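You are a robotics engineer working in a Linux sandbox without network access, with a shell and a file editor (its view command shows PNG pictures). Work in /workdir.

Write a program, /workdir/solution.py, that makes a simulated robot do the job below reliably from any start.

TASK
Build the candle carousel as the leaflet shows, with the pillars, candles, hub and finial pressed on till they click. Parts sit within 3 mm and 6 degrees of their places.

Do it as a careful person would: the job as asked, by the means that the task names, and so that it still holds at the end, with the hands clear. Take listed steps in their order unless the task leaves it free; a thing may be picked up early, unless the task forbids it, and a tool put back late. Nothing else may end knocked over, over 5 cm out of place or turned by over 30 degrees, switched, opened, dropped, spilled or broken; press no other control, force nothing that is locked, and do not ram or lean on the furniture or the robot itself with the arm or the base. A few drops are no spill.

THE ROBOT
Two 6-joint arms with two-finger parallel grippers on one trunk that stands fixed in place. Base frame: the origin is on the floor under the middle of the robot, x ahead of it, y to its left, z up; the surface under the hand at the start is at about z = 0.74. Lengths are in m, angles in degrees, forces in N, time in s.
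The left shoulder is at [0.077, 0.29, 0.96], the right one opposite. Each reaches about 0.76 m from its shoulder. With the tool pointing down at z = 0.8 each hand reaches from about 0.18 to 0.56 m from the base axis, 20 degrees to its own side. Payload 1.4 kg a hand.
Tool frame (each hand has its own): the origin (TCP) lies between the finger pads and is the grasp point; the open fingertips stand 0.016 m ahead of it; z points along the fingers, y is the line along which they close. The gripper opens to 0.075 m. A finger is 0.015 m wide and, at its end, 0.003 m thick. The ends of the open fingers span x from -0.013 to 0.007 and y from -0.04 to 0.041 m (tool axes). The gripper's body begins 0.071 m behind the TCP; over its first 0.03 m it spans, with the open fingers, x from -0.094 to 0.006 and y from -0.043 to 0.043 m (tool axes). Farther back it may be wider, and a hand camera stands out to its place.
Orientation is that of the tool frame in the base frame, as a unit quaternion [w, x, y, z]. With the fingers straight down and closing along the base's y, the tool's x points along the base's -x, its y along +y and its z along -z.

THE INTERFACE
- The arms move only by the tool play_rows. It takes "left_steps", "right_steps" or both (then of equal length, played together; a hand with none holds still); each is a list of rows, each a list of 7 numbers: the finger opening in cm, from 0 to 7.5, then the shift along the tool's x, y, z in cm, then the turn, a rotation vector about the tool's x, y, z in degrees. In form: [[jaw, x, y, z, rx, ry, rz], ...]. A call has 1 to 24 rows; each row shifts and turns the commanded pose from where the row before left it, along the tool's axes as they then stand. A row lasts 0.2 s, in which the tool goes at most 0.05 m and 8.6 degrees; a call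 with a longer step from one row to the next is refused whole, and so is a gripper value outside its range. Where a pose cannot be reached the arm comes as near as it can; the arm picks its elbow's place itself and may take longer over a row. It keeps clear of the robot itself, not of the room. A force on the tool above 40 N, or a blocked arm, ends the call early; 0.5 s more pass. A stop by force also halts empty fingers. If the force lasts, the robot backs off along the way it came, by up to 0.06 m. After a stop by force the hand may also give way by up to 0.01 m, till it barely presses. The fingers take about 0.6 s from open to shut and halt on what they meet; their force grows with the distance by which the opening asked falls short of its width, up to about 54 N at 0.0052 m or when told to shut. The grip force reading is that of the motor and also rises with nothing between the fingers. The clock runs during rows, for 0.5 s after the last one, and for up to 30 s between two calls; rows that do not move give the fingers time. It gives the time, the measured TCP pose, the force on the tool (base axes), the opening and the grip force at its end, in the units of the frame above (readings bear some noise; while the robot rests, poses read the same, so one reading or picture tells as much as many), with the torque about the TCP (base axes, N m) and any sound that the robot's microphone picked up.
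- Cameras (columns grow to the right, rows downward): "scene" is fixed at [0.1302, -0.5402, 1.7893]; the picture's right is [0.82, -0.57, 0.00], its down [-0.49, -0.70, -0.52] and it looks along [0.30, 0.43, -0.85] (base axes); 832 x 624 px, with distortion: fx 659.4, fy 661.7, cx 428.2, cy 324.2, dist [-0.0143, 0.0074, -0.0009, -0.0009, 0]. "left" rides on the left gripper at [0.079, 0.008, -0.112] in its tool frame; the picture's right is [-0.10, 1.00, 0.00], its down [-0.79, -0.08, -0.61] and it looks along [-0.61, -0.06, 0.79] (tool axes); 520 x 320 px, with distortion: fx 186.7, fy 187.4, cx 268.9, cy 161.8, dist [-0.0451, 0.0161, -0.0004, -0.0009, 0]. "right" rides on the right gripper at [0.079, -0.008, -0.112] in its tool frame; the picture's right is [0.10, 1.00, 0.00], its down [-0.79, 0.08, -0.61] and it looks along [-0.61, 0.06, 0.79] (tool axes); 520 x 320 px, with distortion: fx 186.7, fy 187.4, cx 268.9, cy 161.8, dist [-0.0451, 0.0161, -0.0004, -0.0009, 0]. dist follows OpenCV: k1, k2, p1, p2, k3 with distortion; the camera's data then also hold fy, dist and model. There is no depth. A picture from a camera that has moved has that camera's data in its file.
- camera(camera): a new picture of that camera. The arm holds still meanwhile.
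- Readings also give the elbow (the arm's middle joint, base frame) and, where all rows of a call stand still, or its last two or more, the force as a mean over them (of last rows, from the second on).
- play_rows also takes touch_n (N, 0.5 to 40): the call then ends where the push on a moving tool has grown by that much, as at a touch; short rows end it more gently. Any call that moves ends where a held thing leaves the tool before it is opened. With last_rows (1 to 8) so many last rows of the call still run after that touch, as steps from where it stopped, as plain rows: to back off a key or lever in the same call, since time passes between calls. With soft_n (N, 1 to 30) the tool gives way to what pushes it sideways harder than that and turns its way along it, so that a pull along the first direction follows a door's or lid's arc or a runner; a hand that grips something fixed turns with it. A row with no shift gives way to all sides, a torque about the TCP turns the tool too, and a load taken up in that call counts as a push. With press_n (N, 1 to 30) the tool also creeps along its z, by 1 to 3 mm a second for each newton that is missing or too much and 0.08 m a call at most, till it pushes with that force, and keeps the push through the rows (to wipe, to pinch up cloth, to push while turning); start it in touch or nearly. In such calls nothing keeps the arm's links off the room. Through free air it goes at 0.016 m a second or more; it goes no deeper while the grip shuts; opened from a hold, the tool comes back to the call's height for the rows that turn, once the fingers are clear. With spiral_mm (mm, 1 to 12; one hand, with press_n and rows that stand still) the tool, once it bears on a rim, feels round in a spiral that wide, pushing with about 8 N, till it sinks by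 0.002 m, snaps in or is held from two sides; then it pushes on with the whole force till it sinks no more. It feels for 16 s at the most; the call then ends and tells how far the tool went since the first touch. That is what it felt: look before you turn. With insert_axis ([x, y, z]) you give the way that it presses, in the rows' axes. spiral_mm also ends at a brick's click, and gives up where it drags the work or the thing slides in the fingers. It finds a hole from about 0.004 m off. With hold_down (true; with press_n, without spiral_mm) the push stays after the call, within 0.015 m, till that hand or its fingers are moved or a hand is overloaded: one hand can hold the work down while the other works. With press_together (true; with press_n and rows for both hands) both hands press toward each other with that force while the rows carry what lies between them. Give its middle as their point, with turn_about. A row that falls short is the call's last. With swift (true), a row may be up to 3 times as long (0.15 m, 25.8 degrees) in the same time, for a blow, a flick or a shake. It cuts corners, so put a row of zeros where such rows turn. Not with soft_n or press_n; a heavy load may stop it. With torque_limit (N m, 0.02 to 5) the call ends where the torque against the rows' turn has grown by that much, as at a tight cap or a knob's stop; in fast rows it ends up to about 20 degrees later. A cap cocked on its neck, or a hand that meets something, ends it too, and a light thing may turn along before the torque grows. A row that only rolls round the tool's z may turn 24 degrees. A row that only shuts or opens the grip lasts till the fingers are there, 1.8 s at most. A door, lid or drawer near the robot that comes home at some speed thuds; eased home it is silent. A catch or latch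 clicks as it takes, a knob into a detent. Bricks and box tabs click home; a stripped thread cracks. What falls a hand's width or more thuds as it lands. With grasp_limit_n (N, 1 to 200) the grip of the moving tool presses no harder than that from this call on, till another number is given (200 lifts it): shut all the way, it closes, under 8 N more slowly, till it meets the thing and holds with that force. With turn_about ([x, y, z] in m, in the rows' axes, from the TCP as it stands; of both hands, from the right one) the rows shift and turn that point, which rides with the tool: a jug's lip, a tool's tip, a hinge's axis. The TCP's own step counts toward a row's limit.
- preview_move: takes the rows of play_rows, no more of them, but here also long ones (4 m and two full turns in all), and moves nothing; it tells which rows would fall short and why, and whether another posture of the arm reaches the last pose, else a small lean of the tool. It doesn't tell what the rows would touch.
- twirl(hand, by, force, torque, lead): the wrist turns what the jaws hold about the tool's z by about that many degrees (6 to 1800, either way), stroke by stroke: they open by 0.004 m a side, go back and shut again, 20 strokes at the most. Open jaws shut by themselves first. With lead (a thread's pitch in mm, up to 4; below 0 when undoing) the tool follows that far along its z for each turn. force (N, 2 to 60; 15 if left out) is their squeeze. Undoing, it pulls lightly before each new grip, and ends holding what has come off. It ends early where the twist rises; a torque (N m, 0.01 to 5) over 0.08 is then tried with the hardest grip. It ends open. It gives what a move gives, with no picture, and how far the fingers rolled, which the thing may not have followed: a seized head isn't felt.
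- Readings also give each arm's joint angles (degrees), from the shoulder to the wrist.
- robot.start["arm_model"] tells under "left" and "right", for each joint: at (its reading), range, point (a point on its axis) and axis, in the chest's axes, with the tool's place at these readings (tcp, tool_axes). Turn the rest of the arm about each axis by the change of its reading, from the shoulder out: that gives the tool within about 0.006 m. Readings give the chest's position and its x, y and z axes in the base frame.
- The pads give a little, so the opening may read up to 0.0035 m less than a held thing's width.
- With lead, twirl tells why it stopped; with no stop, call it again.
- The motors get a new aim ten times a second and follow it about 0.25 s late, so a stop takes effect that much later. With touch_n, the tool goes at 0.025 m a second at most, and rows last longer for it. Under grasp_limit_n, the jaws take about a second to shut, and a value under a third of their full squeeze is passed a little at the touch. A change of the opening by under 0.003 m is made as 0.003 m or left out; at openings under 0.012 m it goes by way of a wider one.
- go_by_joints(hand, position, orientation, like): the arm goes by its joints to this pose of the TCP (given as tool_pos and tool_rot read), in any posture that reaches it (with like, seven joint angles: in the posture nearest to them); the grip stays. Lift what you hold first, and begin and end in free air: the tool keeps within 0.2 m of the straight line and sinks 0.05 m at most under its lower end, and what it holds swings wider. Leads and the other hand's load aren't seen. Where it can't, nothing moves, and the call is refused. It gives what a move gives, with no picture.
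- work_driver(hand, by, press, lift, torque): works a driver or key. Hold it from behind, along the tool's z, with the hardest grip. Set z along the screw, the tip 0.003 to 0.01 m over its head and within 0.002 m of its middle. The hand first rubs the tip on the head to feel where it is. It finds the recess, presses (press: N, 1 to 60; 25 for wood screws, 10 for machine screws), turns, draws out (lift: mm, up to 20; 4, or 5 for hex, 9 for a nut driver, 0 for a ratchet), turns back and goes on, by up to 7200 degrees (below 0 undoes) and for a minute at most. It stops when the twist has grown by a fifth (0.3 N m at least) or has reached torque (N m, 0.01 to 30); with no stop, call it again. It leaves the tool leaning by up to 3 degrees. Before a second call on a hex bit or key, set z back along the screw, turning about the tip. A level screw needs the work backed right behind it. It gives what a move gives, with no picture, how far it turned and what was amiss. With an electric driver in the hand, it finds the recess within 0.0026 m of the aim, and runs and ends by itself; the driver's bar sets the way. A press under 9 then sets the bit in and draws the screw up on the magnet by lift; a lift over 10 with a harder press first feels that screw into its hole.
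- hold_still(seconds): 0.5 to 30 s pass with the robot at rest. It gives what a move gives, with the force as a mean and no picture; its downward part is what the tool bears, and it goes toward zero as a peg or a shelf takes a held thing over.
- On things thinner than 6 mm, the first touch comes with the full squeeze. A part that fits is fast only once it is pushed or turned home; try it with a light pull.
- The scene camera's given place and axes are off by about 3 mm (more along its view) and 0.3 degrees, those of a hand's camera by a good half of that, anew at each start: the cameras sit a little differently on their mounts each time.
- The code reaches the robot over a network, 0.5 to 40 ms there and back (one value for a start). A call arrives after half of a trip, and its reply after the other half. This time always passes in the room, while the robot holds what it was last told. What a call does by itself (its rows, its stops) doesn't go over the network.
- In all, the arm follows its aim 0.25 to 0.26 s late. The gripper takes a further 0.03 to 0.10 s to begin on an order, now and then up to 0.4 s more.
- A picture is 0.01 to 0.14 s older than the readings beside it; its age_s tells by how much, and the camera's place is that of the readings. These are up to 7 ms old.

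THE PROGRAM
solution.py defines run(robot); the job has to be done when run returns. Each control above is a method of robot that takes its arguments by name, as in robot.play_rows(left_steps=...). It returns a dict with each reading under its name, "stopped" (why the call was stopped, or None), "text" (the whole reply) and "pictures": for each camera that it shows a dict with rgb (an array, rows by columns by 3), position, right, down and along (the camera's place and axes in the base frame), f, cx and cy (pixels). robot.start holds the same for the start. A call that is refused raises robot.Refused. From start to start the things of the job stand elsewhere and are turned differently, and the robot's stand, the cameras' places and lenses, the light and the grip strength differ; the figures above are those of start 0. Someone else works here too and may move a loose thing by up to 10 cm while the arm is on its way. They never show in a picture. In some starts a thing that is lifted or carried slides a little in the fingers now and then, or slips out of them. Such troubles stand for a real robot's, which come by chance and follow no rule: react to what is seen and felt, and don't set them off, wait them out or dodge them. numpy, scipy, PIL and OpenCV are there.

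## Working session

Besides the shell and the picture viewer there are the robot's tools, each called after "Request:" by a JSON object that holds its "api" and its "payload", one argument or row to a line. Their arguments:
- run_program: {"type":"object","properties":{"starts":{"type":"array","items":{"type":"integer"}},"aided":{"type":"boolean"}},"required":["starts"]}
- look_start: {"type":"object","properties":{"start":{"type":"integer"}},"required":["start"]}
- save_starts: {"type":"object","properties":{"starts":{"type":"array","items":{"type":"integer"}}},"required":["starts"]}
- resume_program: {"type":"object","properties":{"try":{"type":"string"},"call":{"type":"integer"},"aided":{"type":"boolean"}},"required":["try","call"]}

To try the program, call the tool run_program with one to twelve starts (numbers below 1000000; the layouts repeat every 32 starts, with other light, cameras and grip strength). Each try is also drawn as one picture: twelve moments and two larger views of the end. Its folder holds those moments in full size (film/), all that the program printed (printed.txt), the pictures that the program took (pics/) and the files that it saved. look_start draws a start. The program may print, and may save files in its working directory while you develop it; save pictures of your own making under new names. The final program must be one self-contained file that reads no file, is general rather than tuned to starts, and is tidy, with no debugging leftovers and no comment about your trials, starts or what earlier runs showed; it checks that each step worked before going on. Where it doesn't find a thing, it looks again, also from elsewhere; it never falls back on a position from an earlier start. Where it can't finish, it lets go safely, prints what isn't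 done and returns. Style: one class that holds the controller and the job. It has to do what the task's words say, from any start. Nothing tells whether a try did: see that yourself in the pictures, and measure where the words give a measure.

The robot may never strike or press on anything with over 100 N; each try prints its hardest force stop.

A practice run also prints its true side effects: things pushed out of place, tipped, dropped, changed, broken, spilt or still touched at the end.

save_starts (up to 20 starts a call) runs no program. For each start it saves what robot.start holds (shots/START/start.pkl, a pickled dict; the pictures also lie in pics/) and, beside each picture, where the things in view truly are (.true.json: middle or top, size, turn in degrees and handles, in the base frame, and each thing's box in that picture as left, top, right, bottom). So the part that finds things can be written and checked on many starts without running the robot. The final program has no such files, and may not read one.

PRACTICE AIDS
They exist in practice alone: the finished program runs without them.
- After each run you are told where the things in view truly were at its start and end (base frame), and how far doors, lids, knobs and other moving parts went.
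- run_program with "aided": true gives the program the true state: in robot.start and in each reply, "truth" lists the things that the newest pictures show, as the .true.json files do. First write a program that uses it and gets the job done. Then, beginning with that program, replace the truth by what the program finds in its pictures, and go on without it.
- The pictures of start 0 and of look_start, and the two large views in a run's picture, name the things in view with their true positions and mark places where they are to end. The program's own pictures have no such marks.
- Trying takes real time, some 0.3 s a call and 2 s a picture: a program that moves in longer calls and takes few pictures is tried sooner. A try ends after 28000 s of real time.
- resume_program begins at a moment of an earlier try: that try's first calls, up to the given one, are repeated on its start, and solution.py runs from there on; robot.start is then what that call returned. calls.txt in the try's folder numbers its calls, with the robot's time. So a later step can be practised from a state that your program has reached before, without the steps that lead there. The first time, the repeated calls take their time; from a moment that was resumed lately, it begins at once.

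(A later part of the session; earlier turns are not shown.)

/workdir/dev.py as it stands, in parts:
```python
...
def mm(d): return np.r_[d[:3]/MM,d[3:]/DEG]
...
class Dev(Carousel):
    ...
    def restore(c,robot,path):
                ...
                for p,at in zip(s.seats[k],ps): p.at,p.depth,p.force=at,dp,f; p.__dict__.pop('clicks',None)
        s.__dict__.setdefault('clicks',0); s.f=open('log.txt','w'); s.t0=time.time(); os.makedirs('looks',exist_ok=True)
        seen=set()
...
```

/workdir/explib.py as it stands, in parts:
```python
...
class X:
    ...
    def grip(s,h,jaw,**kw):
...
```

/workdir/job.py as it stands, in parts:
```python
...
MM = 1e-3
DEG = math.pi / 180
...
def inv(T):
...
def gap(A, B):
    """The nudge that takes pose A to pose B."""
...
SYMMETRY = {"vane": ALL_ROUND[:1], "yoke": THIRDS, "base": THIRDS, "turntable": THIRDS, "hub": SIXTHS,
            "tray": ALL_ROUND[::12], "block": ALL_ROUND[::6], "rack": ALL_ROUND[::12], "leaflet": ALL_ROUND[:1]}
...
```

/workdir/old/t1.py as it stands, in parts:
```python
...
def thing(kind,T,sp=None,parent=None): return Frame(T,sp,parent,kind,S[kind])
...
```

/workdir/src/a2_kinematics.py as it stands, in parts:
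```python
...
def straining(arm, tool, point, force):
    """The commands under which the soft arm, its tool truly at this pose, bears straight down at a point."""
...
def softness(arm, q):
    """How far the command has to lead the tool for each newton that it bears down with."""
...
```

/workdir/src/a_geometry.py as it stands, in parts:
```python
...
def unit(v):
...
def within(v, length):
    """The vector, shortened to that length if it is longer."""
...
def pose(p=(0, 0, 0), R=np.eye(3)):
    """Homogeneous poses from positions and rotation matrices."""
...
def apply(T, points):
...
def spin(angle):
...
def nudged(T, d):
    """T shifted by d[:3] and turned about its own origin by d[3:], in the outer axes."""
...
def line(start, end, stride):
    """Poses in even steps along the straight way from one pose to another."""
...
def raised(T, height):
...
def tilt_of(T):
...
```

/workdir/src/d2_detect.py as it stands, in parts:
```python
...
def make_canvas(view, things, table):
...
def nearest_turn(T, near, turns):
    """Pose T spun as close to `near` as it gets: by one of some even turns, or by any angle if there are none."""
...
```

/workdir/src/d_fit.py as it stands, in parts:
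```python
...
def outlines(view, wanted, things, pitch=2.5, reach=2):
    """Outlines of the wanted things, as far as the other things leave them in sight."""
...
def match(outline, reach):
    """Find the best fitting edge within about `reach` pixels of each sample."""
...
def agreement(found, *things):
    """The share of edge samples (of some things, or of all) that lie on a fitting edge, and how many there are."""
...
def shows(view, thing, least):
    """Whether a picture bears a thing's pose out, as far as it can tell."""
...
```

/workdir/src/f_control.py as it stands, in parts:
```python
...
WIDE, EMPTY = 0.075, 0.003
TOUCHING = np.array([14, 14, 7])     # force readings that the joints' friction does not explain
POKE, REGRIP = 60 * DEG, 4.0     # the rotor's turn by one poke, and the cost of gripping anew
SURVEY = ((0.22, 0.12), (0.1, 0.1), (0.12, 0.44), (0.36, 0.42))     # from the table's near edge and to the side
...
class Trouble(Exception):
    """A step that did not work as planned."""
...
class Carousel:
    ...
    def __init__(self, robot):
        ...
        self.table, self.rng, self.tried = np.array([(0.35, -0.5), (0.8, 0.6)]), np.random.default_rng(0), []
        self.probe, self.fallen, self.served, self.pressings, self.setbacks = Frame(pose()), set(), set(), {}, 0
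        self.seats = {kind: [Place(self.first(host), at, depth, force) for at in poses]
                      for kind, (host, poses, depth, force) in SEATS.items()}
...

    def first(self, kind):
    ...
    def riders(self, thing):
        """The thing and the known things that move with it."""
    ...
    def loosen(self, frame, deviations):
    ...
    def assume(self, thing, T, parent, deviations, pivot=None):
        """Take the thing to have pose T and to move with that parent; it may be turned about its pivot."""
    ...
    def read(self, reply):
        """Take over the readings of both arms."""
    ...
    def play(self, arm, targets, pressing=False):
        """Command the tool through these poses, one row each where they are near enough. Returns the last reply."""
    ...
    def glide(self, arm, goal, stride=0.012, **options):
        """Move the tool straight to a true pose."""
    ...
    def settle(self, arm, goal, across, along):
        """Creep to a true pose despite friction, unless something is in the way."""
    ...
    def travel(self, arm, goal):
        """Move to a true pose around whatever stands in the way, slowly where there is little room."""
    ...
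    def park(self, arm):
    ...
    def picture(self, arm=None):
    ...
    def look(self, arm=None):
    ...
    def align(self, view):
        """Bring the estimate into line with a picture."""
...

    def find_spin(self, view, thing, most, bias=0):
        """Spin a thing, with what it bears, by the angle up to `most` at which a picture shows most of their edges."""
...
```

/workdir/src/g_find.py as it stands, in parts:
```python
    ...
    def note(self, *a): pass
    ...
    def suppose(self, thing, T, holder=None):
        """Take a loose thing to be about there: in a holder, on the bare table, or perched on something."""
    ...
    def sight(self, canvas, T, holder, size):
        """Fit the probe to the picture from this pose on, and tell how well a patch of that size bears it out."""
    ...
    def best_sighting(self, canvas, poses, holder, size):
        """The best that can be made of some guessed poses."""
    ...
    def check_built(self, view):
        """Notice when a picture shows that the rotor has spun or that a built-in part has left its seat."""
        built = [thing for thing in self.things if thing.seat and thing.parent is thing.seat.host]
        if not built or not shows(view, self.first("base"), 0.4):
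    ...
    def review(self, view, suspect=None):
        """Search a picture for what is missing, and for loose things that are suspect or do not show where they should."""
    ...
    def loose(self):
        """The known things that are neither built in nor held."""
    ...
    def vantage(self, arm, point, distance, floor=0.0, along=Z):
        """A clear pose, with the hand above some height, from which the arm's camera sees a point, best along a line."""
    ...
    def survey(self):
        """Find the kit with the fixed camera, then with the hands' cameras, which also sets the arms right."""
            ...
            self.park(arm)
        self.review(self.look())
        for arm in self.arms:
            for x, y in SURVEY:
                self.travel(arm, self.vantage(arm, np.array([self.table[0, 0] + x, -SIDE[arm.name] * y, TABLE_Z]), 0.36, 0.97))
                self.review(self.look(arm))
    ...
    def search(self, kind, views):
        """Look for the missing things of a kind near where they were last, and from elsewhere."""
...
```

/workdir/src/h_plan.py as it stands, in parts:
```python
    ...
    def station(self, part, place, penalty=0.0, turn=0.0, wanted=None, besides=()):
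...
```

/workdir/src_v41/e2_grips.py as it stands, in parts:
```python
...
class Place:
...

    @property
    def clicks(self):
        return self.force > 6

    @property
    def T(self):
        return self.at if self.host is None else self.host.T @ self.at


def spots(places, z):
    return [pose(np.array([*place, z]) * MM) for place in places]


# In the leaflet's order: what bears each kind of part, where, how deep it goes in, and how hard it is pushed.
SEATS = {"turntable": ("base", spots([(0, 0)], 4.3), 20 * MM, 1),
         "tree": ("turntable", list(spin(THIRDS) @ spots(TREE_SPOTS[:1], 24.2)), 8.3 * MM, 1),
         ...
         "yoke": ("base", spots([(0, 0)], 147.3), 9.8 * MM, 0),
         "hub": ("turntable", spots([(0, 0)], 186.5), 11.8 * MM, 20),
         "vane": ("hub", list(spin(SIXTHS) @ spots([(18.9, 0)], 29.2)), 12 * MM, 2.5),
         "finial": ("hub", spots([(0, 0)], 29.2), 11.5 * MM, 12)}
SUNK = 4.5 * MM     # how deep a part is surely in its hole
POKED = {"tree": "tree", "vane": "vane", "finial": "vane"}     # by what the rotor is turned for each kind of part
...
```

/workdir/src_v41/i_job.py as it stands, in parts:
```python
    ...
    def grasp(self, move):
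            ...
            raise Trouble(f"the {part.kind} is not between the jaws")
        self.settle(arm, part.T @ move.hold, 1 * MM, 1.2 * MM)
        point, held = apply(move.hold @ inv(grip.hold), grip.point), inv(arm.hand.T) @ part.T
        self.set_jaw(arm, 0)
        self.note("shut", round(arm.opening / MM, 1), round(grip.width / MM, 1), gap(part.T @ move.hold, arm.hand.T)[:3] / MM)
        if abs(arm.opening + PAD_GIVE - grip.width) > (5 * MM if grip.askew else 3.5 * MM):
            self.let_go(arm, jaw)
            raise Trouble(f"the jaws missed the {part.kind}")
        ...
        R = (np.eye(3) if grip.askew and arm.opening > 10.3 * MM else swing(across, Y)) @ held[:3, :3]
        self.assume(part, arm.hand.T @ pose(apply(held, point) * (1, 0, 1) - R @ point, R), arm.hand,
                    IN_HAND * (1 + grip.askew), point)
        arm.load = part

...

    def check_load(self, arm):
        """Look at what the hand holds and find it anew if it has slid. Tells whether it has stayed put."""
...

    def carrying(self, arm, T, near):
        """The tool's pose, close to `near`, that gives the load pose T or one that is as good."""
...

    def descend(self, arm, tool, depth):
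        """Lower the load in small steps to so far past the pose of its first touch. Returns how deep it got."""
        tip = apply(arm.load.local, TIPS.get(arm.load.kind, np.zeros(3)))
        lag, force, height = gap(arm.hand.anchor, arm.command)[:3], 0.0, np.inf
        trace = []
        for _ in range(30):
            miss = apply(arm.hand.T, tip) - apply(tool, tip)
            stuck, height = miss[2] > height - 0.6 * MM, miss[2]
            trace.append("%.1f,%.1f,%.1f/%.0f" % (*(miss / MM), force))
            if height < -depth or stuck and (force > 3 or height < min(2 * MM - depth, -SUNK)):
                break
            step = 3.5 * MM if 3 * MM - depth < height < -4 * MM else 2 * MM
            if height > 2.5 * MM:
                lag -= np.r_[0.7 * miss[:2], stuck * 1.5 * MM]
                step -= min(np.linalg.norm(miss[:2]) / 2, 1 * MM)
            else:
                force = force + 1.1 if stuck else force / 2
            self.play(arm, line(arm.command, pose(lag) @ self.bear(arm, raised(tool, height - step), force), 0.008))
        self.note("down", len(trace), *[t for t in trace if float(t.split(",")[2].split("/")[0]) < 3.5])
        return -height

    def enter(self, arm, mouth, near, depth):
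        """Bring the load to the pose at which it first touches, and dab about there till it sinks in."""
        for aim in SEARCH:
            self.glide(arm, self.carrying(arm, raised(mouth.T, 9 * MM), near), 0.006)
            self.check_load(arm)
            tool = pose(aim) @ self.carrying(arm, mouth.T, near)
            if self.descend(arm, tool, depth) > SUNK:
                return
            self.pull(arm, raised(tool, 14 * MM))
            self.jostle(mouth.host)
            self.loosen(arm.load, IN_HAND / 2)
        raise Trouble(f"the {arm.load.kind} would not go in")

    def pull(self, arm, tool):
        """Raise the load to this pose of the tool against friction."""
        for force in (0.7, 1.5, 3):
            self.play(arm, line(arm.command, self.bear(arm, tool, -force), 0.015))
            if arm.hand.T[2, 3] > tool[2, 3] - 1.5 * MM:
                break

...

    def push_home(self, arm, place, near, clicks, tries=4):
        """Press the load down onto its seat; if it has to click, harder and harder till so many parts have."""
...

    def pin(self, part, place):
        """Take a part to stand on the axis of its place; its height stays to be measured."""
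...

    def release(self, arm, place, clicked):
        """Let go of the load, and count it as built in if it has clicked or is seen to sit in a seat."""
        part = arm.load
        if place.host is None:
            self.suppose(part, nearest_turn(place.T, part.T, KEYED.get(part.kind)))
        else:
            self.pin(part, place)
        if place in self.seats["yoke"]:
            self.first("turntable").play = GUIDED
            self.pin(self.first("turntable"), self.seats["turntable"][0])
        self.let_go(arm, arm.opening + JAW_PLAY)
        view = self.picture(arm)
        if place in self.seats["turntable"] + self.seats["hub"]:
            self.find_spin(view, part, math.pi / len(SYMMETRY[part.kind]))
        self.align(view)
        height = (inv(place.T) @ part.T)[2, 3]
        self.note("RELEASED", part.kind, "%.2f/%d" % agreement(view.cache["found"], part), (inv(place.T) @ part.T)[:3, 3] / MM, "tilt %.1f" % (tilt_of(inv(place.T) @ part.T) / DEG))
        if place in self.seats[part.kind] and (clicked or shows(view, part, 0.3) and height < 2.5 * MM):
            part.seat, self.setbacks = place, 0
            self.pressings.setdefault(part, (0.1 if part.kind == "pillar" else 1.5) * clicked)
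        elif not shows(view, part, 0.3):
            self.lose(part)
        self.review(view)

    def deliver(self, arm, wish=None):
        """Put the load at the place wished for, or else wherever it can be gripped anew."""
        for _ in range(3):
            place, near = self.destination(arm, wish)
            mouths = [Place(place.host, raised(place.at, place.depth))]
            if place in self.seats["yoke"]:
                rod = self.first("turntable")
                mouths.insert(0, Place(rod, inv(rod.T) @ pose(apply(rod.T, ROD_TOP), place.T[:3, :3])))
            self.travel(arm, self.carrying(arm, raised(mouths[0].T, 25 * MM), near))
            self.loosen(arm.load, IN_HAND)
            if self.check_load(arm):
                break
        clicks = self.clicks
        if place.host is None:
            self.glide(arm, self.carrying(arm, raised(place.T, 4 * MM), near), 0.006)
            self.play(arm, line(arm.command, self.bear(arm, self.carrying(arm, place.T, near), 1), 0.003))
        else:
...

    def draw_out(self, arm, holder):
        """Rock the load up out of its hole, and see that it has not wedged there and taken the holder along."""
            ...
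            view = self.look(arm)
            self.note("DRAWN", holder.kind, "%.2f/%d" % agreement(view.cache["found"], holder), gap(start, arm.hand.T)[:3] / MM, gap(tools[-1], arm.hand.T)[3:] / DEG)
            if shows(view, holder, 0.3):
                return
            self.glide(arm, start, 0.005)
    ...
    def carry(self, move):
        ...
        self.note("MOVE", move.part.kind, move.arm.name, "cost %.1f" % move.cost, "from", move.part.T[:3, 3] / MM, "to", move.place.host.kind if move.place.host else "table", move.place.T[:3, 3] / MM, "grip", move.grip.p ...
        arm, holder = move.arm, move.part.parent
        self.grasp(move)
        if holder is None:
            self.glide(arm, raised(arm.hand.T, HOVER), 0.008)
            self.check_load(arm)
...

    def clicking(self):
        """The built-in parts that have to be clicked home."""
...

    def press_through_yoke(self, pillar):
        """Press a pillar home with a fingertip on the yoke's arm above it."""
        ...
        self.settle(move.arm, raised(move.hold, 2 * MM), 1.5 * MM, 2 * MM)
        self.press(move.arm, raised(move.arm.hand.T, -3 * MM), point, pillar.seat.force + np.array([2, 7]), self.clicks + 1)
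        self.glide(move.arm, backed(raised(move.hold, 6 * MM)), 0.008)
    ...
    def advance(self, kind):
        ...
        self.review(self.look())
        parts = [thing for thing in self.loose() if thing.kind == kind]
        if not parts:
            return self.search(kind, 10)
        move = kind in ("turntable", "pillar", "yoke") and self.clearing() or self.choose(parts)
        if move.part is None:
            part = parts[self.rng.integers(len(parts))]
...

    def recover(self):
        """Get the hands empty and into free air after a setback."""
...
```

```bash
cd /workdir; grep -n -A12 "^def agreement\|^def shows" src/d_fit.py src/d2_detect.py; grep -n -A10 "^def alike\|^def nearest_turn\|^def spread\|^def lineage" src/*.py; grep -n "SYMMETRY\b.*=\|^TURNS\|^PERCHING\|^FALLS\|^RESTS\|^SOCKETS\|^FLAT" -A2 src/*.py | cut -c1-220; cat t_mock.py mock.py moves.py
```

```text
src/d_fit.py:126:def agreement(found, *things):
src/d_fit.py-127-    """The share of edge samples (of some things, or of all) that lie on a fitting edge, and how many there are."""
src/d_fit.py-128-    hits = [o.trust * (np.abs(o.offsets) < 1.0) for o in found if not things or o.thing in things]
src/d_fit.py-129-    hits = np.concatenate(hits) if hits else np.zeros(0)
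src/d_fit.py-130-    return (float(hits.mean()) if len(hits) else 0.0), len(hits)
src/d_fit.py-131-
src/d_fit.py-132-
src/d_fit.py:133:def shows(view, thing, least):
src/d_fit.py-134-    """Whether a picture bears a thing's pose out, as far as it can tell."""
src/d_fit.py-135-    share, count = agreement(view.cache["found"], thing)
src/d_fit.py-136-    return share >= least or count < 12
src/d_fit.py-137-
src/d_fit.py-138-
src/d_fit.py-139-def best_turn(view, found, degrees):
src/d_fit.py-140-    """The turn of the camera about its own axes at which the outlines meet most edges."""
src/d_fit.py-141-    local = [apply(inv(view.T) @ o.thing.T, o.points) for o in found]
src/d_fit.py-142-    ticks = np.arange(-degrees, degrees + 0.01, 0.6)
src/d_fit.py-143-    turns = np.array([(a, b, c) for a in ticks for b in ticks if a * a + b * b <= degrees ** 2 + 0.1
src/d_fit.py-144-                      for c in (-0.4 * degrees, 0, 0.4 * degrees)]) * DEG
src/d_fit.py-145-    matrices = Rotation.from_rotvec(turns).as_matrix()
src/c_camera.py:30:def spread(shift, turn, height=None, yaw=None):
src/c_camera.py-31-    """Standard deviations from mm and degrees; height and yaw may differ from the rest."""
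src/c_camera.py-32-    return np.array([shift * MM, shift * MM, (shift if height is None else height) * MM,
src/c_camera.py-33-                     turn * DEG, turn * DEG, (turn if yaw is None else yaw) * DEG])
src/c_camera.py-34-
src/c_camera.py-35-
src/c_camera.py:36:def lineage(frame):
src/c_camera.py-37-    """The frame and its ancestors, each with its parent's and its own pose in the base frame."""
src/c_camera.py-38-    above = lineage(frame.parent) if frame.parent is not None else []
src/c_camera.py-39-    outer = above[0][2] if above else np.eye(4)
src/c_camera.py-40-    return [(frame, outer, outer @ frame.local)] + above
src/c_camera.py-41-
src/c_camera.py-42-
src/c_camera.py-43-@dataclass(eq=False)
src/c_camera.py-44-class View:
src/c_camera.py-45-    """One picture with its lens and its camera (axes: right, down, along)."""
src/c_camera.py-46-    image: np.ndarray
--
src/d2_detect.py:130:def alike(kind, A, B):
src/d2_detect.py-131-    """Whether two poses of a thing are about the same, but for its symmetry."""
src/d2_detect.py-132-    probes = SHAPES[kind].edge_points[::len(SHAPES[kind].edge_points) // 8].T
src/d2_detect.py-133-    apart = (A @ spin(SYMMETRY.get(kind, ALL_ROUND)) - B)[:, :3] @ np.vstack([probes, np.ones(probes.shape[1])])
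src/d2_detect.py-134-    return np.linalg.norm(apart, axis=1).max(1).min() < 6 * MM + 0.1 * SHAPES[kind].radius
src/d2_detect.py-135-
src/d2_detect.py-136-
src/d2_detect.py-137-def main_material(kind):
src/d2_detect.py-138-    _, materials, areas = surface(kind)
src/d2_detect.py-139-    return np.bincount(materials, areas.sum(0)).argmax()
src/d2_detect.py-140-
--
src/d2_detect.py:185:def nearest_turn(T, near, turns):
src/d2_detect.py-186-    """Pose T spun as close to `near` as it gets: by one of some even turns, or by any angle if there are none."""
src/d2_detect.py-187-    turn = yaw_of(inv(T) @ near)
src/d2_detect.py-188-    return T @ spin(turn if turns is None else turn - wrap(turn, 2 * math.pi / len(turns)))
src/d2_detect.py:13:SYMMETRY = {"vane": ALL_ROUND[:1], "yoke": THIRDS, "base": THIRDS, "turntable": THIRDS, "hub": SIXTHS,
src/d2_detect.py-14-            "tray": ALL_ROUND[::12], "block": ALL_ROUND[::6], "rack": ALL_ROUND[::12], "leaflet": ALL_ROUND[:1]}
src/d2_detect.py-15-
--
src/d2_detect.py:34:RESTS = dict.fromkeys(SHAPES, [(0, 0)]) | {
src/d2_detect.py-35-    "turntable": [(0, 25), (0, 0)], "tree": [(0, 0), (0, 97.5), (0, 60)], "pillar": [(0, 90)], "candle": [(0, 90)],
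src/d2_detect.py-36-    "finial": [(0, 85)], "vane": [(-30, 8), (0, 0), (-25, -6), (-25, 18)]}
src/d2_detect.py:37:FALLS = {"turntable": [(0, 106)], "candle": [(0, 0)], "finial": [(0, 0)], "hub": [(0, 56), (0, 90), (0, 155)],
src/d2_detect.py-38-         "vane": [(164, 0), (-76, -5), (134, 0)], "yoke": [(160, 0), (180, 20)]}
src/d2_detect.py:39:SOCKETS = {kind: [("rack", pose(np.array([x, y, z]) * MM)) for x in rows for y in RACK_COLUMNS]
src/d2_detect.py-40-           for kind, rows, z in (("pillar", (-55, 55), 10), ("tree", (-55, 55), 10.7), ("candle", (0,), 6))}
src/d2_detect.py:41:SOCKETS["turntable"] = [("block", pose(Z * 4.5 * MM))]
src/d2_detect.py:42:SOCKETS["vane"] = [("tray", pose(np.array([*at, 24.3]) * MM) @ spin(a)) for at in TRAY_HOLES for a in ALL_ROUND[::6]]
src/d2_detect.py-43-
src/d2_detect.py-44-
--
src/d2_detect.py:180:FLAT = ("leaflet", "base", "tray", "rack", "block", "yoke", "hub")
src/d2_detect.py:181:PERCHING = ("vane", "tree", "pillar", "candle", "finial", "hub")
src/d2_detect.py:182:TURNS = {"base": np.arange(8, 120, 8), "tray": [90], "rack": [90], "turntable": np.arange(15, 120, 15), "hub": [20, 40]}
src/d2_detect.py-183-
src/d2_detect.py-184-
"""dry run of the job on a known world with blind looks"""
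from t_plan import *
s,rng=world(int(sys.argv[1])); s.survey=lambda:None; s.review=lambda *v:None
for a in s.arms: a.hand.error[:]=0; s.park(a)
import job
def align(v): v.cache['found']=[]; return v
s.align=align; s.checkpoint=lambda n:None; job.PAD_GIVE=0
r=s.robot.r; old=r.play_rows
def play(**k):
    o=old(**k)
    for a in s.arms:
        if a.jaw==0: o[a.name+'_opening']=r.w
    return o
r.play_rows=play; r.w=0; g=s.grasp
def grasp(m): r.w=m.grip.width; return g(m)
s.grasp=grasp; pr=s.press
def press(*a): s.clicks+=1; pr(*a)
s.press=press; s.find_spin=lambda *a:None
s.run(); print(sys.argv[1],r.calls,r.r["t"]); os.system("grep -B1 TROUB log.txt | cut -c1-150 | head -4")
"""kinematic stand-in for the robot: catches crashes before a real run. Pictures are blank."""
import pickle,sys,os,copy; sys.path.insert(0,'/workdir')
from job import *
from types import SimpleNamespace as NS
class Mock:
    class Refused(Exception): pass
    def __init__(s,n=0):
        s.start=pickle.load(open(f'/workdir/shots/{n}/start.pkl','rb')); s.r={k:v for k,v in s.start.items() if k!='pictures'}
        s.cmd={h:tool_pose(s.start,h) for h in HANDS}; s.arm={h:NS(name=h,foot=np.add(s.start['chest position'],s.start['arm_model'][h]['point'][0])) for h in HANDS}
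        s.r['text']=''; s.calls=0
    def play_rows(s,left_steps=None,right_steps=None,**o):
        s.calls+=1
        for h,rows in(('left',left_steps),('right',right_steps)):
            if not rows: continue
            assert 1<=len(rows)<=24
            for r in rows:
                assert np.linalg.norm(r[1:4])<=5 and np.linalg.norm(r[4:])<=8.6 and 0<=r[0]<=7.5,r
                s.cmd[h]=s.cmd[h]@pose(np.array(r[1:4])/100,rot(np.array(r[4:])*DEG))
                q,room=joints_for(s.arm[h],s.cmd[h])
                if room<-3*DEG: print('mock: out of range',h,q/DEG)
            s.r[h+'_tool_pos']=s.cmd[h][:3,3].tolist(); s.r[h+'_tool_rot']=np.roll(Rotation.from_matrix(s.cmd[h][:3,:3]).as_quat(),1).tolist()
            s.r[h+'_joint angles']=np.insert(q/DEG,2,0).tolist(); s.r[h+'_opening']=max(r[0]/100,.012); n=len(rows)
        s.r['t']+=.5+.2*n
        return dict(s.r)
    def hold_still(s,seconds): return dict(s.r)
    def camera(s,camera): return dict(pictures={camera:s.start['pictures'][camera]|dict(rgb=np.full_like(s.start['pictures'][camera]['rgb'],100))})
def resumed(ck):
    import dev; d=dev._U(open(ck,'rb')).load(); m=Mock(0)
    for a in d['arms']:
        m.cmd[a.name]=a.command; m.play_rows(**{a.name+'_steps':[[a.jaw*100,0,0,0,0,0,0]]})
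    return m
if __name__=='__main__':
    import solution,time; os.makedirs('/tmp/mock',exist_ok=True); os.chdir('/tmp/mock'); t=time.time(); a=(sys.argv+['0'])[1]; m=Mock(int(a)) if a.isdigit() else resumed('/workdir/'+a); solution.run(m); print('mock ok',m.calls,m.r['t'],time.time()-t)
"""stat.py RUN : per-move summary"""
import sys,glob,re
for d in sorted(glob.glob(f'/workdir/runs/{int(sys.argv[1]):03d}_start*'),key=lambda s:int(s.split('start')[1])):
    out=[];cur=None
    for l in open(d+'/log.txt'):
        w=l.split()
        if len(w)<2: continue
        if w[1]=='MOVE': out.append(' '+w[2][:3]+w[3][0].upper()+('>T' if ' to table' in l else '>'+l.split(' to ')[1][:2] if l.split(' to ')[1].split()[0] in('rack','block','tray') else '')+':')
        elif w[1]=='down': out.append(w[2]+',')
        elif w[1]=='TROUBLE': out.append('!')
        elif w[1]=='REPRESS': out.append(' RE-'+w[2][:3])
        elif w[1]=='POKE': out.append(' poke')
        elif w[1]=='DRAG': out.append(' drag')
        elif w[1]=='SEARCH': out.append('?')
        elif w[1]=='push' and float(w[2])>6: out.append('p')
        if 'heard' in l: out.append(''.join({'snap':'+','pop':'-','thud':'#'}[x] for x in re.findall('snap|pop|thud',l.split('heard')[1].split('|')[0])))
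        t=w[0]
    print(d.split('_')[-1],t,''.join(out).replace(', ',' '))
```

```bash
cd /workdir; python3 - <<'EOF'
import re
p='src/i_job.py'; s=open(p).read()
def sub(a,b,n=1):
    global s
    assert s.count(a)==n,(a,s.count(a))
    s=s.replace(a,b)
def between(a,b,new):
    global s
    i=s.index(a); j=s.index(b,i) if b else len(s)
    s=s[:i]+new+s[j:]

sub('''        self.settle(arm, part.T @ move.hold, 1 * MM, 1.2 * MM)
''','''        self.settle(arm, part.T @ move.hold, 1 * MM, 1.2 * MM)
        if np.linalg.norm(gap(arm.hand.T, part.T @ move.hold)[:3]) > 4 * MM:
            self.note("kept", gap(arm.hand.T, part.T @ move.hold)[:3] / MM, arm.force)
            self.glide(arm, backed(arm.hand.T))
            raise Trouble(f"something keeps the jaws from the {part.kind}")
''')
sub('''        self.assume(part, arm.hand.T @ pose(apply(held, point) * (1, 0, 1) - R @ point, R), arm.hand,
                    IN_HAND * (1 + grip.askew), point)
''','''        doubt = IN_HAND * (1 + grip.askew) + (part.kind == "yoke") * np.r_[0, 0, 0, 3 * DEG * np.abs(R[:, 2])]
        self.assume(part, arm.hand.T @ pose(apply(held, point) * (1, 0, 1) - R @ point, R), arm.hand, doubt, point)
''')
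between('    def check_load(self','    def carrying(','''    def check_load(self, arm, viewer=None):
        """Look at what the hand holds and find it anew if it has slid. Tells whether it has stayed put."""
        part, before, view = arm.load, arm.load.local, self.look(viewer or arm)
        self.note("load", "%.2f/%d" % agreement(view.cache["found"], part))
        if not shows(view, part, 0.5):
            slides = self.rng.normal(size=(4000, 6)) * SLIDE * self.rng.uniform(0.2, 1, (4000, 1))
            hits, best = math.prod(agreement(view.cache["found"], part)), None
            self.things.remove(part)
            canvas = make_canvas(view, self.things + self.robot_parts, self.table)
            self.probe.kind, self.probe.shape = part.kind, part.shape
            sightings = [self.sight(canvas, part.T @ spin(turn * DEG), arm.hand, 0)
                         for turn in ((0, -8, 8, -16, 16) if part.kind == "yoke" else (0,))]
            sightings.append(self.best_sighting(canvas, arm.hand.T @ nudged(pose(), slides) @ before, arm.hand, 0))
            self.things.append(part)
            self.note("SLID?", "%.0f" % hits, *["%.2f/%.0f" % (one.share, one.hits) for one in sightings])
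            for sighting in sightings:
                if sighting.share > 0.55 and sighting.hits > 1.2 * hits + 4:
                    hits, best = sighting.hits, nearest_turn(sighting.T, part.T, SYMMETRY.get(part.kind))
            if best is not None:
                self.assume(part, best, arm.hand, IN_HAND, apply(inv(best), arm.hand.T[:3, 3]))
                self.align(view)
                self.note("SLID", gap(before, part.local)[:3] / MM, gap(before, part.local)[3:] / DEG)
        change = gap(before, part.local)
        return np.linalg.norm(change[:3]) < 4 * MM and np.linalg.norm(change[3:]) < 5 * DEG

    def look_sideways(self, arm):
        """Check the load and what lies under it with the other hand's camera."""
        other, tip = self.other(arm), apply(arm.load.T, TIPS.get(arm.load.kind, np.zeros(3)))
        try:
            self.travel(other, self.vantage(other, tip, 0.17, 0.8, arm.hand.T[:3, 1]))
            self.loosen(arm.load, IN_HAND)
            self.check_load(arm, other)
            self.note("SIDE", (apply(arm.load.T, TIPS.get(arm.load.kind, np.zeros(3))) - tip) / MM)
        except Trouble:
            self.look()
        self.park(other)

''')
between('    def descend(self','    def pull(','''    def descend(self, arm, tool, depth):
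        """Lower the load in small steps to so far past the pose of its first touch. Returns how deep it got.

        Above the mouth the steps centre the load; below it they bear down a notch harder whenever it sticks.
        """
        tip, notch = apply(arm.load.local, TIPS.get(arm.load.kind, np.zeros(3))), 3.5 * MM / softness(arm, arm.joints)
        lag, force, height = gap(arm.hand.anchor, arm.command)[:3], 0.0, np.inf
        trace = []
        for count in range(28):
            miss = apply(arm.hand.T, tip) - apply(tool, tip)
            sank, height, aside = height - miss[2], miss[2], miss * (1, 1, 0)
            stuck, astray = sank < 0.6 * MM, aside - within(aside, 1.2 * MM)
            trace.append("%.1f,%.1f,%.1f/%.1f" % (*(miss / MM), force))
            if height < -depth or stuck and (force > 2.7 or height < min(2 * MM - depth, -SUNK)):
                break
            step = 3.5 * MM if 3 * MM - depth < height < -4 * MM or height > 9 * MM else 2 * MM
            if height > 2.5 * MM:
                waiting = np.linalg.norm(aside) > 1.2 * MM and height < 6 * MM and count < 10
                lag -= 0.7 * aside + (stuck and not waiting) * 1.5 * MM * Z
                step = 0 if waiting else step - min(np.linalg.norm(aside) / 2, 1 * MM)
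            else:
                lag -= 0.6 * astray
                force = force + notch if stuck else force / 2 if sank > 1.2 * MM else force
            self.play(arm, line(arm.command, pose(lag) @ self.bear(arm, raised(tool, height - step), force), 0.008))
        self.note("down", len(trace), *[t for t in trace if float(t.split(",")[2].split("/")[0]) < 3.5])
        return -height

    def enter(self, arm, mouth, near, depth):
        """Bring the load to the pose at which it first touches, and dab about there till it sinks in."""
        expected = mouth.T
        for count, aim in enumerate(SEARCH):
            self.glide(arm, self.carrying(arm, raised(mouth.T, 13 * MM), near), 0.006)
            if count % 5 == 1:
                self.review(self.look())
                self.look_sideways(arm)
            self.check_load(arm)
            if not self.stays(mouth, expected, 12 * MM):
                raise Trouble(f"the place for the {arm.load.kind} has moved")
            tool = pose(aim) @ self.carrying(arm, mouth.T, near)
            if self.descend(arm, tool, depth) > SUNK:
                return
            self.pull(arm, raised(tool, 16 * MM))
            self.jostle(mouth.host)
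            self.loosen(arm.load, IN_HAND / 2)
        raise Trouble(f"the {arm.load.kind} would not go in")

    def stays(self, place, T, tolerance):
        """Whether a place is still about there."""
        return (place.host is None or place.host in self.things) and np.linalg.norm(gap(place.T, T)[:3]) < tolerance

''')
between('    def push_home(self','    def pin(','''    def push_home(self, arm, place, near, forces):
        """Press the load straight down onto its seat with these forces. Tells whether it has clicked."""
        offset = arm.load.T[:3, 3] - place.T[:3, 3]
        point = place.T[:3, 3] + within(offset * (1, 1, 0), 1 * MM) + offset * Z
        upright = self.carrying(arm, pose(point, place.T[:3, :3]), near)
        self.note("home", offset / MM, gap(upright, arm.hand.T)[3:] / DEG, "soft %.1f" % (softness(arm, arm.joints) / MM))
        clicked = self.press(arm, upright, point, forces)
        self.jostle(place.host)
        return clicked and place.clicks

    def press(self, arm, tool, point, forces):
        """Bear down at a point with one force after the other, till a click is heard. Tells whether it is."""
        snaps = self.snaps
        for force in np.minimum(forces, min(28, MOST_LEAD / softness(arm, arm.joints))):
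            up, down = (np.linspace(1, force, min(most, round(force / step) + 2))[1:] for most, step in ((14, 1.5), (9, 2.5)))
            self.play(arm, list(straining(arm, tool, point, np.r_[up, force, force, down[-2::-1], 0.5])), pressing=True)
            self.note("push", round(force, 1), gap(tool, arm.hand.T)[:3] / MM, self.snaps - snaps)
            if self.snaps > snaps:
                return True
        return False

''')
between('    def release(self','    def draw_out(','''    def release(self, arm, place, clicked):
        """Let go of the load, and count it as built in if it has clicked or is seen to stand in a seat."""
        part, seating = arm.load, place in self.seats[arm.load.kind]
        if place.host is None:
            self.suppose(part, nearest_turn(place.T, part.T, KEYED.get(part.kind)))
        else:
            self.pin(part, place)
        if place in self.seats["yoke"]:
            self.first("turntable").play = GUIDED
            self.pin(self.first("turntable"), self.seats["turntable"][0])
        self.let_go(arm, arm.opening + JAW_PLAY)
        view = self.picture(arm)
        if place in self.seats["turntable"] + self.seats["hub"]:
            self.find_spin(view, part, math.pi / len(SYMMETRY[part.kind]))
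        if place.host is not None and place.height(part) > PROUD:
            self.note("high", round(place.height(part) / MM, 1))
            self.pick(view, part, pose(np.outer(np.linspace(-place.height(part), 0, 5), Z)) @ part.anchor)
        self.align(view)
        self.note("RELEASED", part.kind, "%.2f/%d" % agreement(view.cache["found"], part), (inv(place.T) @ part.T)[:3, 3] / MM, "tilt %.1f" % (tilt_of(inv(place.T) @ part.T) / DEG))
        highest = place.depth - 3 * MM if self.pressings.get(part, 0) < 2 else 3 * MM
        part.seat = place if seating and (clicked or shows(view, part, 0.3) and place.height(part) < highest) else None
        if seating:
            self.served.add(place)
        if part.seat and part not in self.pressings:
            sure = clicked and place.height(part) < 1.6 * MM
            self.pressings[part], self.setbacks = (0.1 if part.kind == "pillar" else 1.5) * sure, 0
        if not part.seat and not shows(view, part, 0.3):
            self.lose(part)
        self.review(view)

    def deliver(self, arm, wish=None):
        """Put the load at the place wished for, or else wherever it can be gripped anew."""
        for _ in range(4):
            place, near = self.destination(arm, wish)
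            mouths = [Place(place.host, raised(place.at, place.depth))]
            if place in self.seats["yoke"]:
                rod = self.first("turntable")
                mouths.insert(0, Place(rod, inv(rod.T) @ pose(apply(rod.T, ROD_TOP), place.T[:3, :3])))
            expected = mouths[0].T
            self.travel(arm, self.carrying(arm, raised(expected, 25 * MM), near))
            self.loosen(arm.load, IN_HAND)
            steady = self.check_load(arm)
            self.review(self.look())
            if steady and self.stays(mouths[0], expected, 8 * MM):
                break
        clicked = False
        if place.host is None:
            self.glide(arm, self.carrying(arm, raised(place.T, 4 * MM), near), 0.006)
            self.play(arm, line(arm.command, self.bear(arm, self.carrying(arm, place.T, near), 1), 0.003))
        else:
            for mouth in mouths:
                self.enter(arm, mouth, near, place.depth - 2.7 * MM)
            clicked = self.push_home(arm, place, near, place.forces)
        self.release(arm, place, clicked)

''')
sub('''            self.note("DRAWN", holder.kind, "%.2f/%d" % agreement(view.cache["found"], holder), gap(start, arm.hand.T)[:3] / MM, gap(tools[-1], arm.hand.T)[3:] / DEG)
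            if shows(view, holder, 0.3):
''','''            share, count = agreement(view.cache["found"], *self.riders(holder))
            self.note("DRAWN", holder.kind, "%.2f/%d" % (share, count), gap(start, arm.hand.T)[:3] / MM, gap(tools[-1], arm.hand.T)[3:] / DEG)
            if share > 0.3 or count < 25:
''')
sub('''        arm, holder = move.arm, move.part.parent
        self.grasp(move)
''','''        arm, holder = move.arm, move.part.parent
        self.pressings.pop(move.part, None)
        self.grasp(move)
''')
between('    def clicking(self','    def press_through_yoke(','''    def built(self):
        return [thing for thing in self.things if thing.seat]

    def unclicked(self):
        """How many more of the built-in parts have to be heard to click."""
        return sum(part.seat.clicks for part in self.built()) - self.snaps + self.pops

    def amiss(self):
        """The built-in part that is likeliest not to be home, if one is heard or seen not to be."""
        if self.unclicked() > 0:
            parts = [part for part in self.built() if part.seat.clicks]
        else:
            parts = [part for part in self.built()
                     if not part.seat.clicks and part.seat.height(part) > PROUD and self.pressings.get(part, 0) < 2]
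        return min(parts, key=lambda part: self.pressings.get(part, 0)) if parts and self.patience else None

    def press_again(self, part):
        """Press once more on a built-in part."""
        self.note("REPRESS", part.kind, part.T[:3, 3] / MM, self.snaps, self.pops, self.unclicked(), round(part.seat.height(part) / MM, 1))
        self.pressings[part], self.patience = self.pressings.get(part, 0) + 1, self.patience - 1
        if part.kind == "pillar" and self.first("yoke").seat:
            return self.press_through_yoke(part)
        seat, start = part.seat, self.station(part, replace(part.seat, at=part.local))
        move = self.cheapest(part, start, [start], [0])
        if move.arm:
            self.grasp(move)
            self.push_home(move.arm, seat, move.arm.hand.T, seat.forces[1:] if seat.clicks else [seat.force + 2])
            self.release(move.arm, seat, seat.clicks)

''')
sub("pillar.seat.force + np.array([2, 7]), self.clicks + 1)","pillar.seat.force + np.array([2, 7]))")
sub('''        self.review(self.look())
        parts = [thing for thing in self.loose() if thing.kind == kind]
        if not parts:
''','''        parts = [thing for thing in self.loose() if thing.kind == kind]
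        if self.first("base") not in self.things:
            return self.search("base", 10)
        if not parts:
''')
between('    def recover(self',None,'''    def inspect(self):
        """Look the carousel over from both sides."""
        middle = apply(self.first("base").T, 0.14 * Z)
        for part in self.built():
            self.loosen(part, spread(0, 0, 0.7, 0))
        for arm in self.arms:
            self.engage(arm, WIDE)
            self.travel(arm, self.vantage(arm, middle, 0.3, 0.88, unit((middle - arm.foot) * (1, 1, 0))))
            self.review(self.look(arm))
        self.note("INSPECT", *["%s %.1f" % (part.kind[:3], part.seat.height(part) / MM) for part in self.built()])

    def empty_hands(self):
        """Set down whatever a setback has left in a hand."""
        for arm in self.arms:
            if arm.load and arm.opening < EMPTY:
                self.lose(arm.load)
                arm.load = None
            elif arm.load and arm.load.seat:
                self.release(arm, arm.load.seat, True)
            elif arm.load:
                self.glide(arm, raised(arm.hand.T, HOVER), 0.008, pressing=True)
                self.check_load(arm)
                self.deliver(arm)

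    def next_kind(self):
        return next((kind for kind in SEATS if self.vacant(kind)), None)

    def build(self):
        """Take one step after the other, each after a new look, till a last look finds all in place."""
        self.survey()
        self.setbacks, inspected = 0, False
        for _ in range(200):
            self.note("STEP", self.next_kind())
            try:
                self.empty_hands()
                self.review(self.look())
                part, kind = self.amiss(), self.next_kind()
                if part or kind:
                    inspected = False
                    self.press_again(part) if part else self.advance(kind)
                elif inspected:
                    return
                else:
                    inspected = True
                    self.inspect()
            except Trouble as trouble:
                self.note("TROUBLE", trouble)
                self.setbacks += 1
                print("Setback:", trouble)
            if self.setbacks > 10:
                return

    def run(self):
        for step in (self.build, self.empty_hands, self.empty_hands, *(functools.partial(self.park, arm) for arm in self.arms)):
            try:
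                step()
            except Trouble as trouble:
                print("Setback:", trouble)
        left = [f"{len(self.vacant(kind))} x {kind} not built in" for kind in SEATS if self.vacant(kind)]
        left += [f"{self.unclicked()} not heard to click"] * (self.unclicked() > 0)
        print("Not done: " + ", ".join(left) if left else "All parts are built in.")
''')
open(p,'w').write(s)

p='src/f_control.py'; s=open(p).read()
between('    def find_spin(self',None,'''    def pick(self, view, thing, anchors, bias=0):
        """Give a thing the anchor at which a picture shows most edges of it and of what it bears, or the first one."""
        merits = []
        for thing.anchor in anchors:
            found = outlines(view, self.riders(thing), self.things + self.robot_parts)
            for outline in found:
                match(outline, 2)
            merits.append(sum((o.trust * np.exp(-(o.offsets / 2.5) ** 2) - 0.3).sum() for o in found))
        merits[0] += bias
        thing.anchor = anchors[np.argmax(merits)]
        self.note("pick", thing.kind, mm(gap(anchors[0], thing.anchor)), bias, int(max(merits) - merits[0]), int(max(merits) - np.median(merits)))

    def find_spin(self, view, thing, most, bias=0):
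        """Spin a thing by the angle up to `most` that fits a picture best."""
        self.pick(view, thing, thing.anchor @ spin(np.r_[0, np.arange(-most, most + 0.01, 3 * DEG)]), bias)
        self.loosen(thing, spread(0, 0, 0, 3))
''')
s=s.replace('mm(gap(anchors[0], thing.anchor))','gap(anchors[0], thing.anchor) / np.repeat([MM, DEG], 3)')
sub('''        self.probe, self.fallen, self.served, self.pressings, self.setbacks = Frame(pose()), set(), set(), {}, 0
''','''        self.probe, self.fallen, self.served = Frame(pose()), set(), set()
        self.pressings, self.patience, self.setbacks = {}, 15, 0
''')
sub('''POKE, REGRIP''','''MOST_LEAD = 0.228                    # of the command over the tool, beyond which the arm counts as blocked
POKE, REGRIP''')
open(p,'w').write(s)

p='src/e2_grips.py'; s=open(p).read()
sub('''    @property
    def T(self):
        return self.at if self.host is None else self.host.T @ self.at
''','''    @property
    def forces(self):
        """With which a part is pressed here, one after the other."""
        return self.force + 4 * np.arange(4 if self.clicks else int(self.force > 0))

    @property
    def T(self):
        return self.at if self.host is None else self.host.T @ self.at

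    def height(self, part):
        return (inv(self.T) @ part.T)[2, 3]
''')
sub('4.3), 20 * MM, 1)','4.3), 20 * MM, 2)')
sub('11.8 * MM, 20)','11.8 * MM, 15)')
sub('11.5 * MM, 12)','11.5 * MM, 14)')
sub('SUNK = 4.5 * MM     # how deep a part is surely in its hole','SUNK, PROUD = 4.5 * MM, 2.2 * MM     # how deep a part is surely in its hole, and how high surely not home')
open(p,'w').write(s)

p='src/g_find.py'; s=open(p).read()
sub("built = [thing for thing in self.things if thing.seat and thing.parent is thing.seat.host]","built = [thing for thing in self.built() if thing.parent is thing.seat.host]")
open(p,'w').write(s)

p='dev.py'; s=open(p).read()
sub("s.__dict__.setdefault('clicks',0);","""s.__dict__.setdefault('snaps',s.__dict__.get('clicks',0)); s.__dict__.setdefault('pops',0); s.__dict__.setdefault('served',set()); s.__dict__.setdefault('patience',15)
        for a in s.arms: a.force=np.zeros(3)
        for k,(h,ps,dp,f) in SEATS.items():
            for p,at in zip(s.seats[k],ps): p.at,p.depth,p.force=at,dp,f
       """)
open(p,'w').write(s)
p='sol_dev.py'; s=open(p).read()
sub("s.clicks","s.snaps-s.pops"); open(p,'w').write(s)
p='t_mock.py'; s=open(p).read()
sub("def press(*a): s.clicks+=1; pr(*a)","def press(arm,tool,point,forces):\n    pr(arm,tool,point,forces[:1]); ok=len(forces)>1; s.snaps+=ok; return ok")
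sub("s.find_spin=lambda *a:None","s.find_spin=s.pick=lambda *a:None")
open(p,'w').write(s)
EOF
cp sol_dev.py solution.py; python3 build.py; export OMP_NUM_THREADS=1; cat t_plan.py | head -30; (time python3 t_mock.py 1) 2>&1 | tail -20
```

```text
"""offline planner test: t_plan.py starts"""
from dev import *
from mock import Mock
def world(n,seed=0):
    os.makedirs(f'/tmp/plan{os.getpid()}',exist_ok=True); os.chdir(f'/tmp/plan{os.getpid()}')
    s=Dev(Mock(n)); s.verbose=False; W,s.table=pickle.load(open(f'/workdir/data/w{n}.pkl','rb')); rng=np.random.default_rng(n+100*seed)
    for k,T in W:
        t=[x for x in s.kit if x.kind==k and x not in s.things][0]
        if k=='vane' and n==13 and T[0,3]>.75: continue
        s.assume(t,T,None,spread(1,1)); s.things.append(t)
    for a in s.arms: a.hand.error[:6]=rng.normal(size=6)*ARM_SPREAD[:6]*.8; a.hand.error[16:19]=rng.normal(size=3)*.004
    return s,rng
def why(s,p,T,rise=HOVER):
    g=GRIPS[p.kind]; tools=(T@spin(KEYED.get(p.kind,ALL_ROUND)))[:,None]@np.array([x.hold for x in g]); o=[]
    n=lambda sol,own=():sum(np.isfinite(s.rate(a,tools,JAWS[p.kind],sol,rise,own)).sum() for a in s.arms)
    base=n([]); o.append('at %s tilt %.0f yaw %.0f axis %.0f free %d own %d trunk %d'%(T[:3,3]/MM,tilt_of(T)/DEG,yaw_of(T)/DEG,math.atan2(T[1,2],T[0,2])/DEG,base,n([],[(p.shape,T)]),n([(TRUNK,pose())])))
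    base=n([(TRUNK,pose())],[(p.shape,T)])
    for t in s.things:
        if t is not p:
            k=n([(TRUNK,pose()),(t.shape,t.T)],[(p.shape,T)])
            if k<base*.8: o.append('%s%s %d'%(t.kind,'*'*bool(t.seat),k))
    return ' '.join(o)
def sim(n,seed=0,kinds=SEATS):
    s,rng=world(n,seed); out=[]; t0=time.time()
    for _ in range(4):
        m=s.clearing()
        if not m: break
        out.append("CLEAR-%s%.0f"%(m.part.kind,m.cost)+"d"*(m.grip is None)); s.assume(m.part,m.place.T,m.place.host,FIRM)
    for kind in SEATS:
        o=[]
All parts are built in.
1 396 582.599999999999

real	0m35.528s
user	0m34.739s
sys	0m0.420s
```

```bash
cd /workdir; export OMP_NUM_THREADS=1; (python3 t_mock.py 7; python3 t_mock.py 9 ) 2>&1 | tail -12 & (python3 t_mock.py 8; python3 t_mock.py 10) 2>&1 | tail -12; wait; cp -r src src_v43
```

```text
[567]    STEP finial
[567]    TROUBLE the hands cannot get at the finial
Setback: the hands cannot get at the finial
Not done: 1 x finial not built in
8 460 865.9999999999982
[87]    STEP tree
[87]    TROUBLE the hands cannot get at the tree
Setback: the hands cannot get at the tree
Not done: 1 x tree not built in, 3 x pillar not built in, 3 x candle not built in, 1 x yoke not built in, 1 x hub not built in, 6 x vane not built in, 1 x finial not built in
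10 145 408.1000000000003
All parts are built in.
7 402 622.5999999999998
All parts are built in.
9 406 607.9999999999989
```

```bash
cd /workdir; export OMP_NUM_THREADS=1; sed -n 30,70p t_plan.py; (python3 t_plan.py 8 > /tmp/a.txt 2>&1 & python3 t_plan.py 10 > /tmp/b.txt 2>&1; wait; cat /tmp/a.txt /tmp/b.txt | cut -c1-400)
```

```text
        o=[]
        for _ in range(16):
            parts=[t for t in s.loose() if t.kind==kind]
            if not parts: break
            m=s.choose(parts) if kind in kinds else Move()
            if m.part is None:
                p=parts[0]; seat=s.vacant(kind)[0]
                if kind in kinds:
                    d=s.plan_drag(p)
                    if d.arm: o.append('DRAG%s%.0f/%.0f'%(d.arm.name[0],d.cost,np.linalg.norm(d.place.T[:3,3]-p.T[:3,3])*100)); s.assume(p,d.place.T,None,FIRM); continue
                    ok=np.isfinite(s.station(p,Place(None,p.T)).costs).any(); o.append('FAIL-'+('seat' if ok else 'pick')+' ['+why(s,p,p.T)+']')
                s.assume(p,seat.T,seat.host,FIRM); p.seat=seat; continue
            if m.turn:
                k=s.plan_poke(POKED[kind],np.clip(m.turn,-POKE,POKE))
                tt=s.first('turntable'); s.assume(tt,tt.T@spin(m.turn),tt.parent,FIRM); o.append('t%.0f'%(m.turn/DEG)+('' if k.cost<2 else '(%.0f)'%k.cost if k.arm else 'NOPOKE'))
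            seat=m.place in s.seats[kind]
            T=m.place.T if kind in KEYED else m.place.T@spin(rng.uniform(0,6.3))
            s.assume(m.part,T,m.place.host,FIRM); m.part.seat=m.place if seat else None
            o.append('%s%.0f'%(m.arm.name[0].upper(),m.cost)+('' if seat else '>'+(m.place.host.kind if m.place.host else 'tab'))+'~'*(m.grip.becomes is not None))
        if kind in kinds: out.append(kind[:3]+':'+','.join(o))
    print(n,'%.0fs'%(time.time()-t0),' '.join(out),flush=True)
if __name__=='__main__':
    kinds=[a for a in sys.argv[1:] if not a.isdigit()] or SEATS
    for n in sys.argv[1:]:
        if n.isdigit(): sim(int(n),0,kinds)
Traceback (most recent call last):
  File "/workdir/t_plan.py", line 54, in <module>
    if n.isdigit(): sim(int(n),0,kinds)
                    ~~~^^^^^^^^^^^^^^^^
  File "/workdir/t_plan.py", line 40, in sim
    ok=np.isfinite(s.station(p,Place(None,p.T)).costs).any(); o.append('FAIL-'+('seat' if ok else 'pick')+' ['+why(s,p,p.T)+']')
                                                                                                               ~~~^^^^^^^^^
  File "/workdir/t_plan.py", line 16, in why
    base=n([]); o.append('at %s tilt %.0f yaw %.0f axis %.0f free %d own %d trunk %d'%(T[:3,3]/MM,tilt_of(T)/DEG,yaw_of(T)/DEG,math.atan2(T[1,2],T[0,2])/DEG,base,n([],[(p.shape,T)]),n([(TRUNK,pose())])))
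  File "/workdir/t_plan.py", line 15, in <lambda>
    n=lambda sol,own=():sum(np.isfinite(s.rate(a,tools,JAWS[p.kind],sol,rise,own)).sum() for a in s.arms)
                        ~~~^^^^^^^^^^^^^^^^^^^^^^^^^^^^^^^^^^^^^^^^^^^^^^^^^^^^^^^^^^^^^^^^^^^^^^^^^^^^^^
  File "/workdir/t_plan.py", line 15, in <genexpr>
    n=lambda sol,own=():sum(np.isfinite(s.rate(a,tools,JAWS[p.kind],sol,rise,own)).sum() for a in s.arms)
                                        ~~~~~~^^^^^^^^^^^^^^^^^^^^^^^^^^^^^^^^^^^
  File "/workdir/job.py", line 1698, in rate
    rise, fussiness = (HOVER, 0) if place is None else (self.rise(place), (place.depth > 0) + place.clicks)
                                                        ~~~~~~~~~^^^^^^^
  File "/workdir/job.py", line 1730, in rise
    return HOVER + place.depth + ROD_OVER_PEGS * (place in self.seats["yoke"])
                   ^^^^^^^^^^^
AttributeError: 'float' object has no attribute 'depth'
Traceback (most recent call last):
  File "/workdir/t_plan.py", line 54, in <module>
    if n.isdigit(): sim(int(n),0,kinds)
                    ~~~^^^^^^^^^^^^^^^^
  File "/workdir/t_plan.py", line 40, in sim
    ok=np.isfinite(s.station(p,Place(None,p.T)).costs).any(); o.append('FAIL-'+('seat' if ok else 'pick')+' ['+why(s,p,p.T)+']')
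                                                                                                               ~~~^^^^^^^^^
  File "/workdir/t_plan.py", line 16, in why
    base=n([]); o.append('at %s tilt %.0f yaw %.0f axis %.0f free %d own %d trunk %d'%(T[:3,3]/MM,tilt_of(T)/DEG,yaw_of(T)/DEG,math.atan2(T[1,2],T[0,2])/DEG,base,n([],[(p.shape,T)]),n([(TRUNK,pose())])))
  File "/workdir/t_plan.py", line 15, in <lambda>
    n=lambda sol,own=():sum(np.isfinite(s.rate(a,tools,JAWS[p.kind],sol,rise,own)).sum() for a in s.arms)
                        ~~~^^^^^^^^^^^^^^^^^^^^^^^^^^^^^^^^^^^^^^^^^^^^^^^^^^^^^^^^^^^^^^^^^^^^^^^^^^^^^^
  File "/workdir/t_plan.py", line 15, in <genexpr>
    n=lambda sol,own=():sum(np.isfinite(s.rate(a,tools,JAWS[p.kind],sol,rise,own)).sum() for a in s.arms)
                                        ~~~~~~^^^^^^^^^^^^^^^^^^^^^^^^^^^^^^^^^^^
  File "/workdir/job.py", line 1698, in rate
    rise, fussiness = (HOVER, 0) if place is None else (self.rise(place), (place.depth > 0) + place.clicks)
                                                        ~~~~~~~~~^^^^^^^
  File "/workdir/job.py", line 1730, in rise
    return HOVER + place.depth + ROD_OVER_PEGS * (place in self.seats["yoke"])
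                   ^^^^^^^^^^^
AttributeError: 'float' object has no attribute 'depth'
```

```bash
cd /workdir; export OMP_NUM_THREADS=1; sed -i 's/def why(s,p,T,rise=HOVER):/def why(s,p,T,rise=None):/' t_plan.py; mkdir -p /tmp/pl; cp job.py dev.py mock.py t_plan.py /tmp/pl/; (python3 t_plan.py 8 > /tmp/a.txt 2>&1 & python3 t_plan.py 10 > /tmp/b.txt 2>&1; wait; cat /tmp/a.txt /tmp/b.txt | cut -c1-700); nohup nice python3 t_plan.py $(seq 0 31) > /tmp/plan_all.txt 2>&1 &
```

```text
8 22s CLEAR-finial0d tur:R1 tre:L1,R1,L1 pil:L1,R1,L1 can:R1,L1,R1 yok:R5 hub:L1 van:L2,L1,L3~,t-60,L3,t45,L5,L4 fin:FAIL-pick [at [419.2 -47.1 747.5] tilt 85 yaw 71 axis 178 free 33 own 33 trunk 33 rack 0 vane* 18 vane* 21]
10 28s tur:R1 tre:L1,L1,FAIL-pick [at [205.2 -81.9 756.5] tilt 100 yaw 54 axis -126 free 62 own 62 trunk 12 rack 4 candle 0] pil:L1,L1,L1 can:L1,L1,L1 yok:R5 hub:L1 van:L2,L3~,L4~,L4~,t-30,L4~,t60,L8~ fin:R10>tab,L2
```

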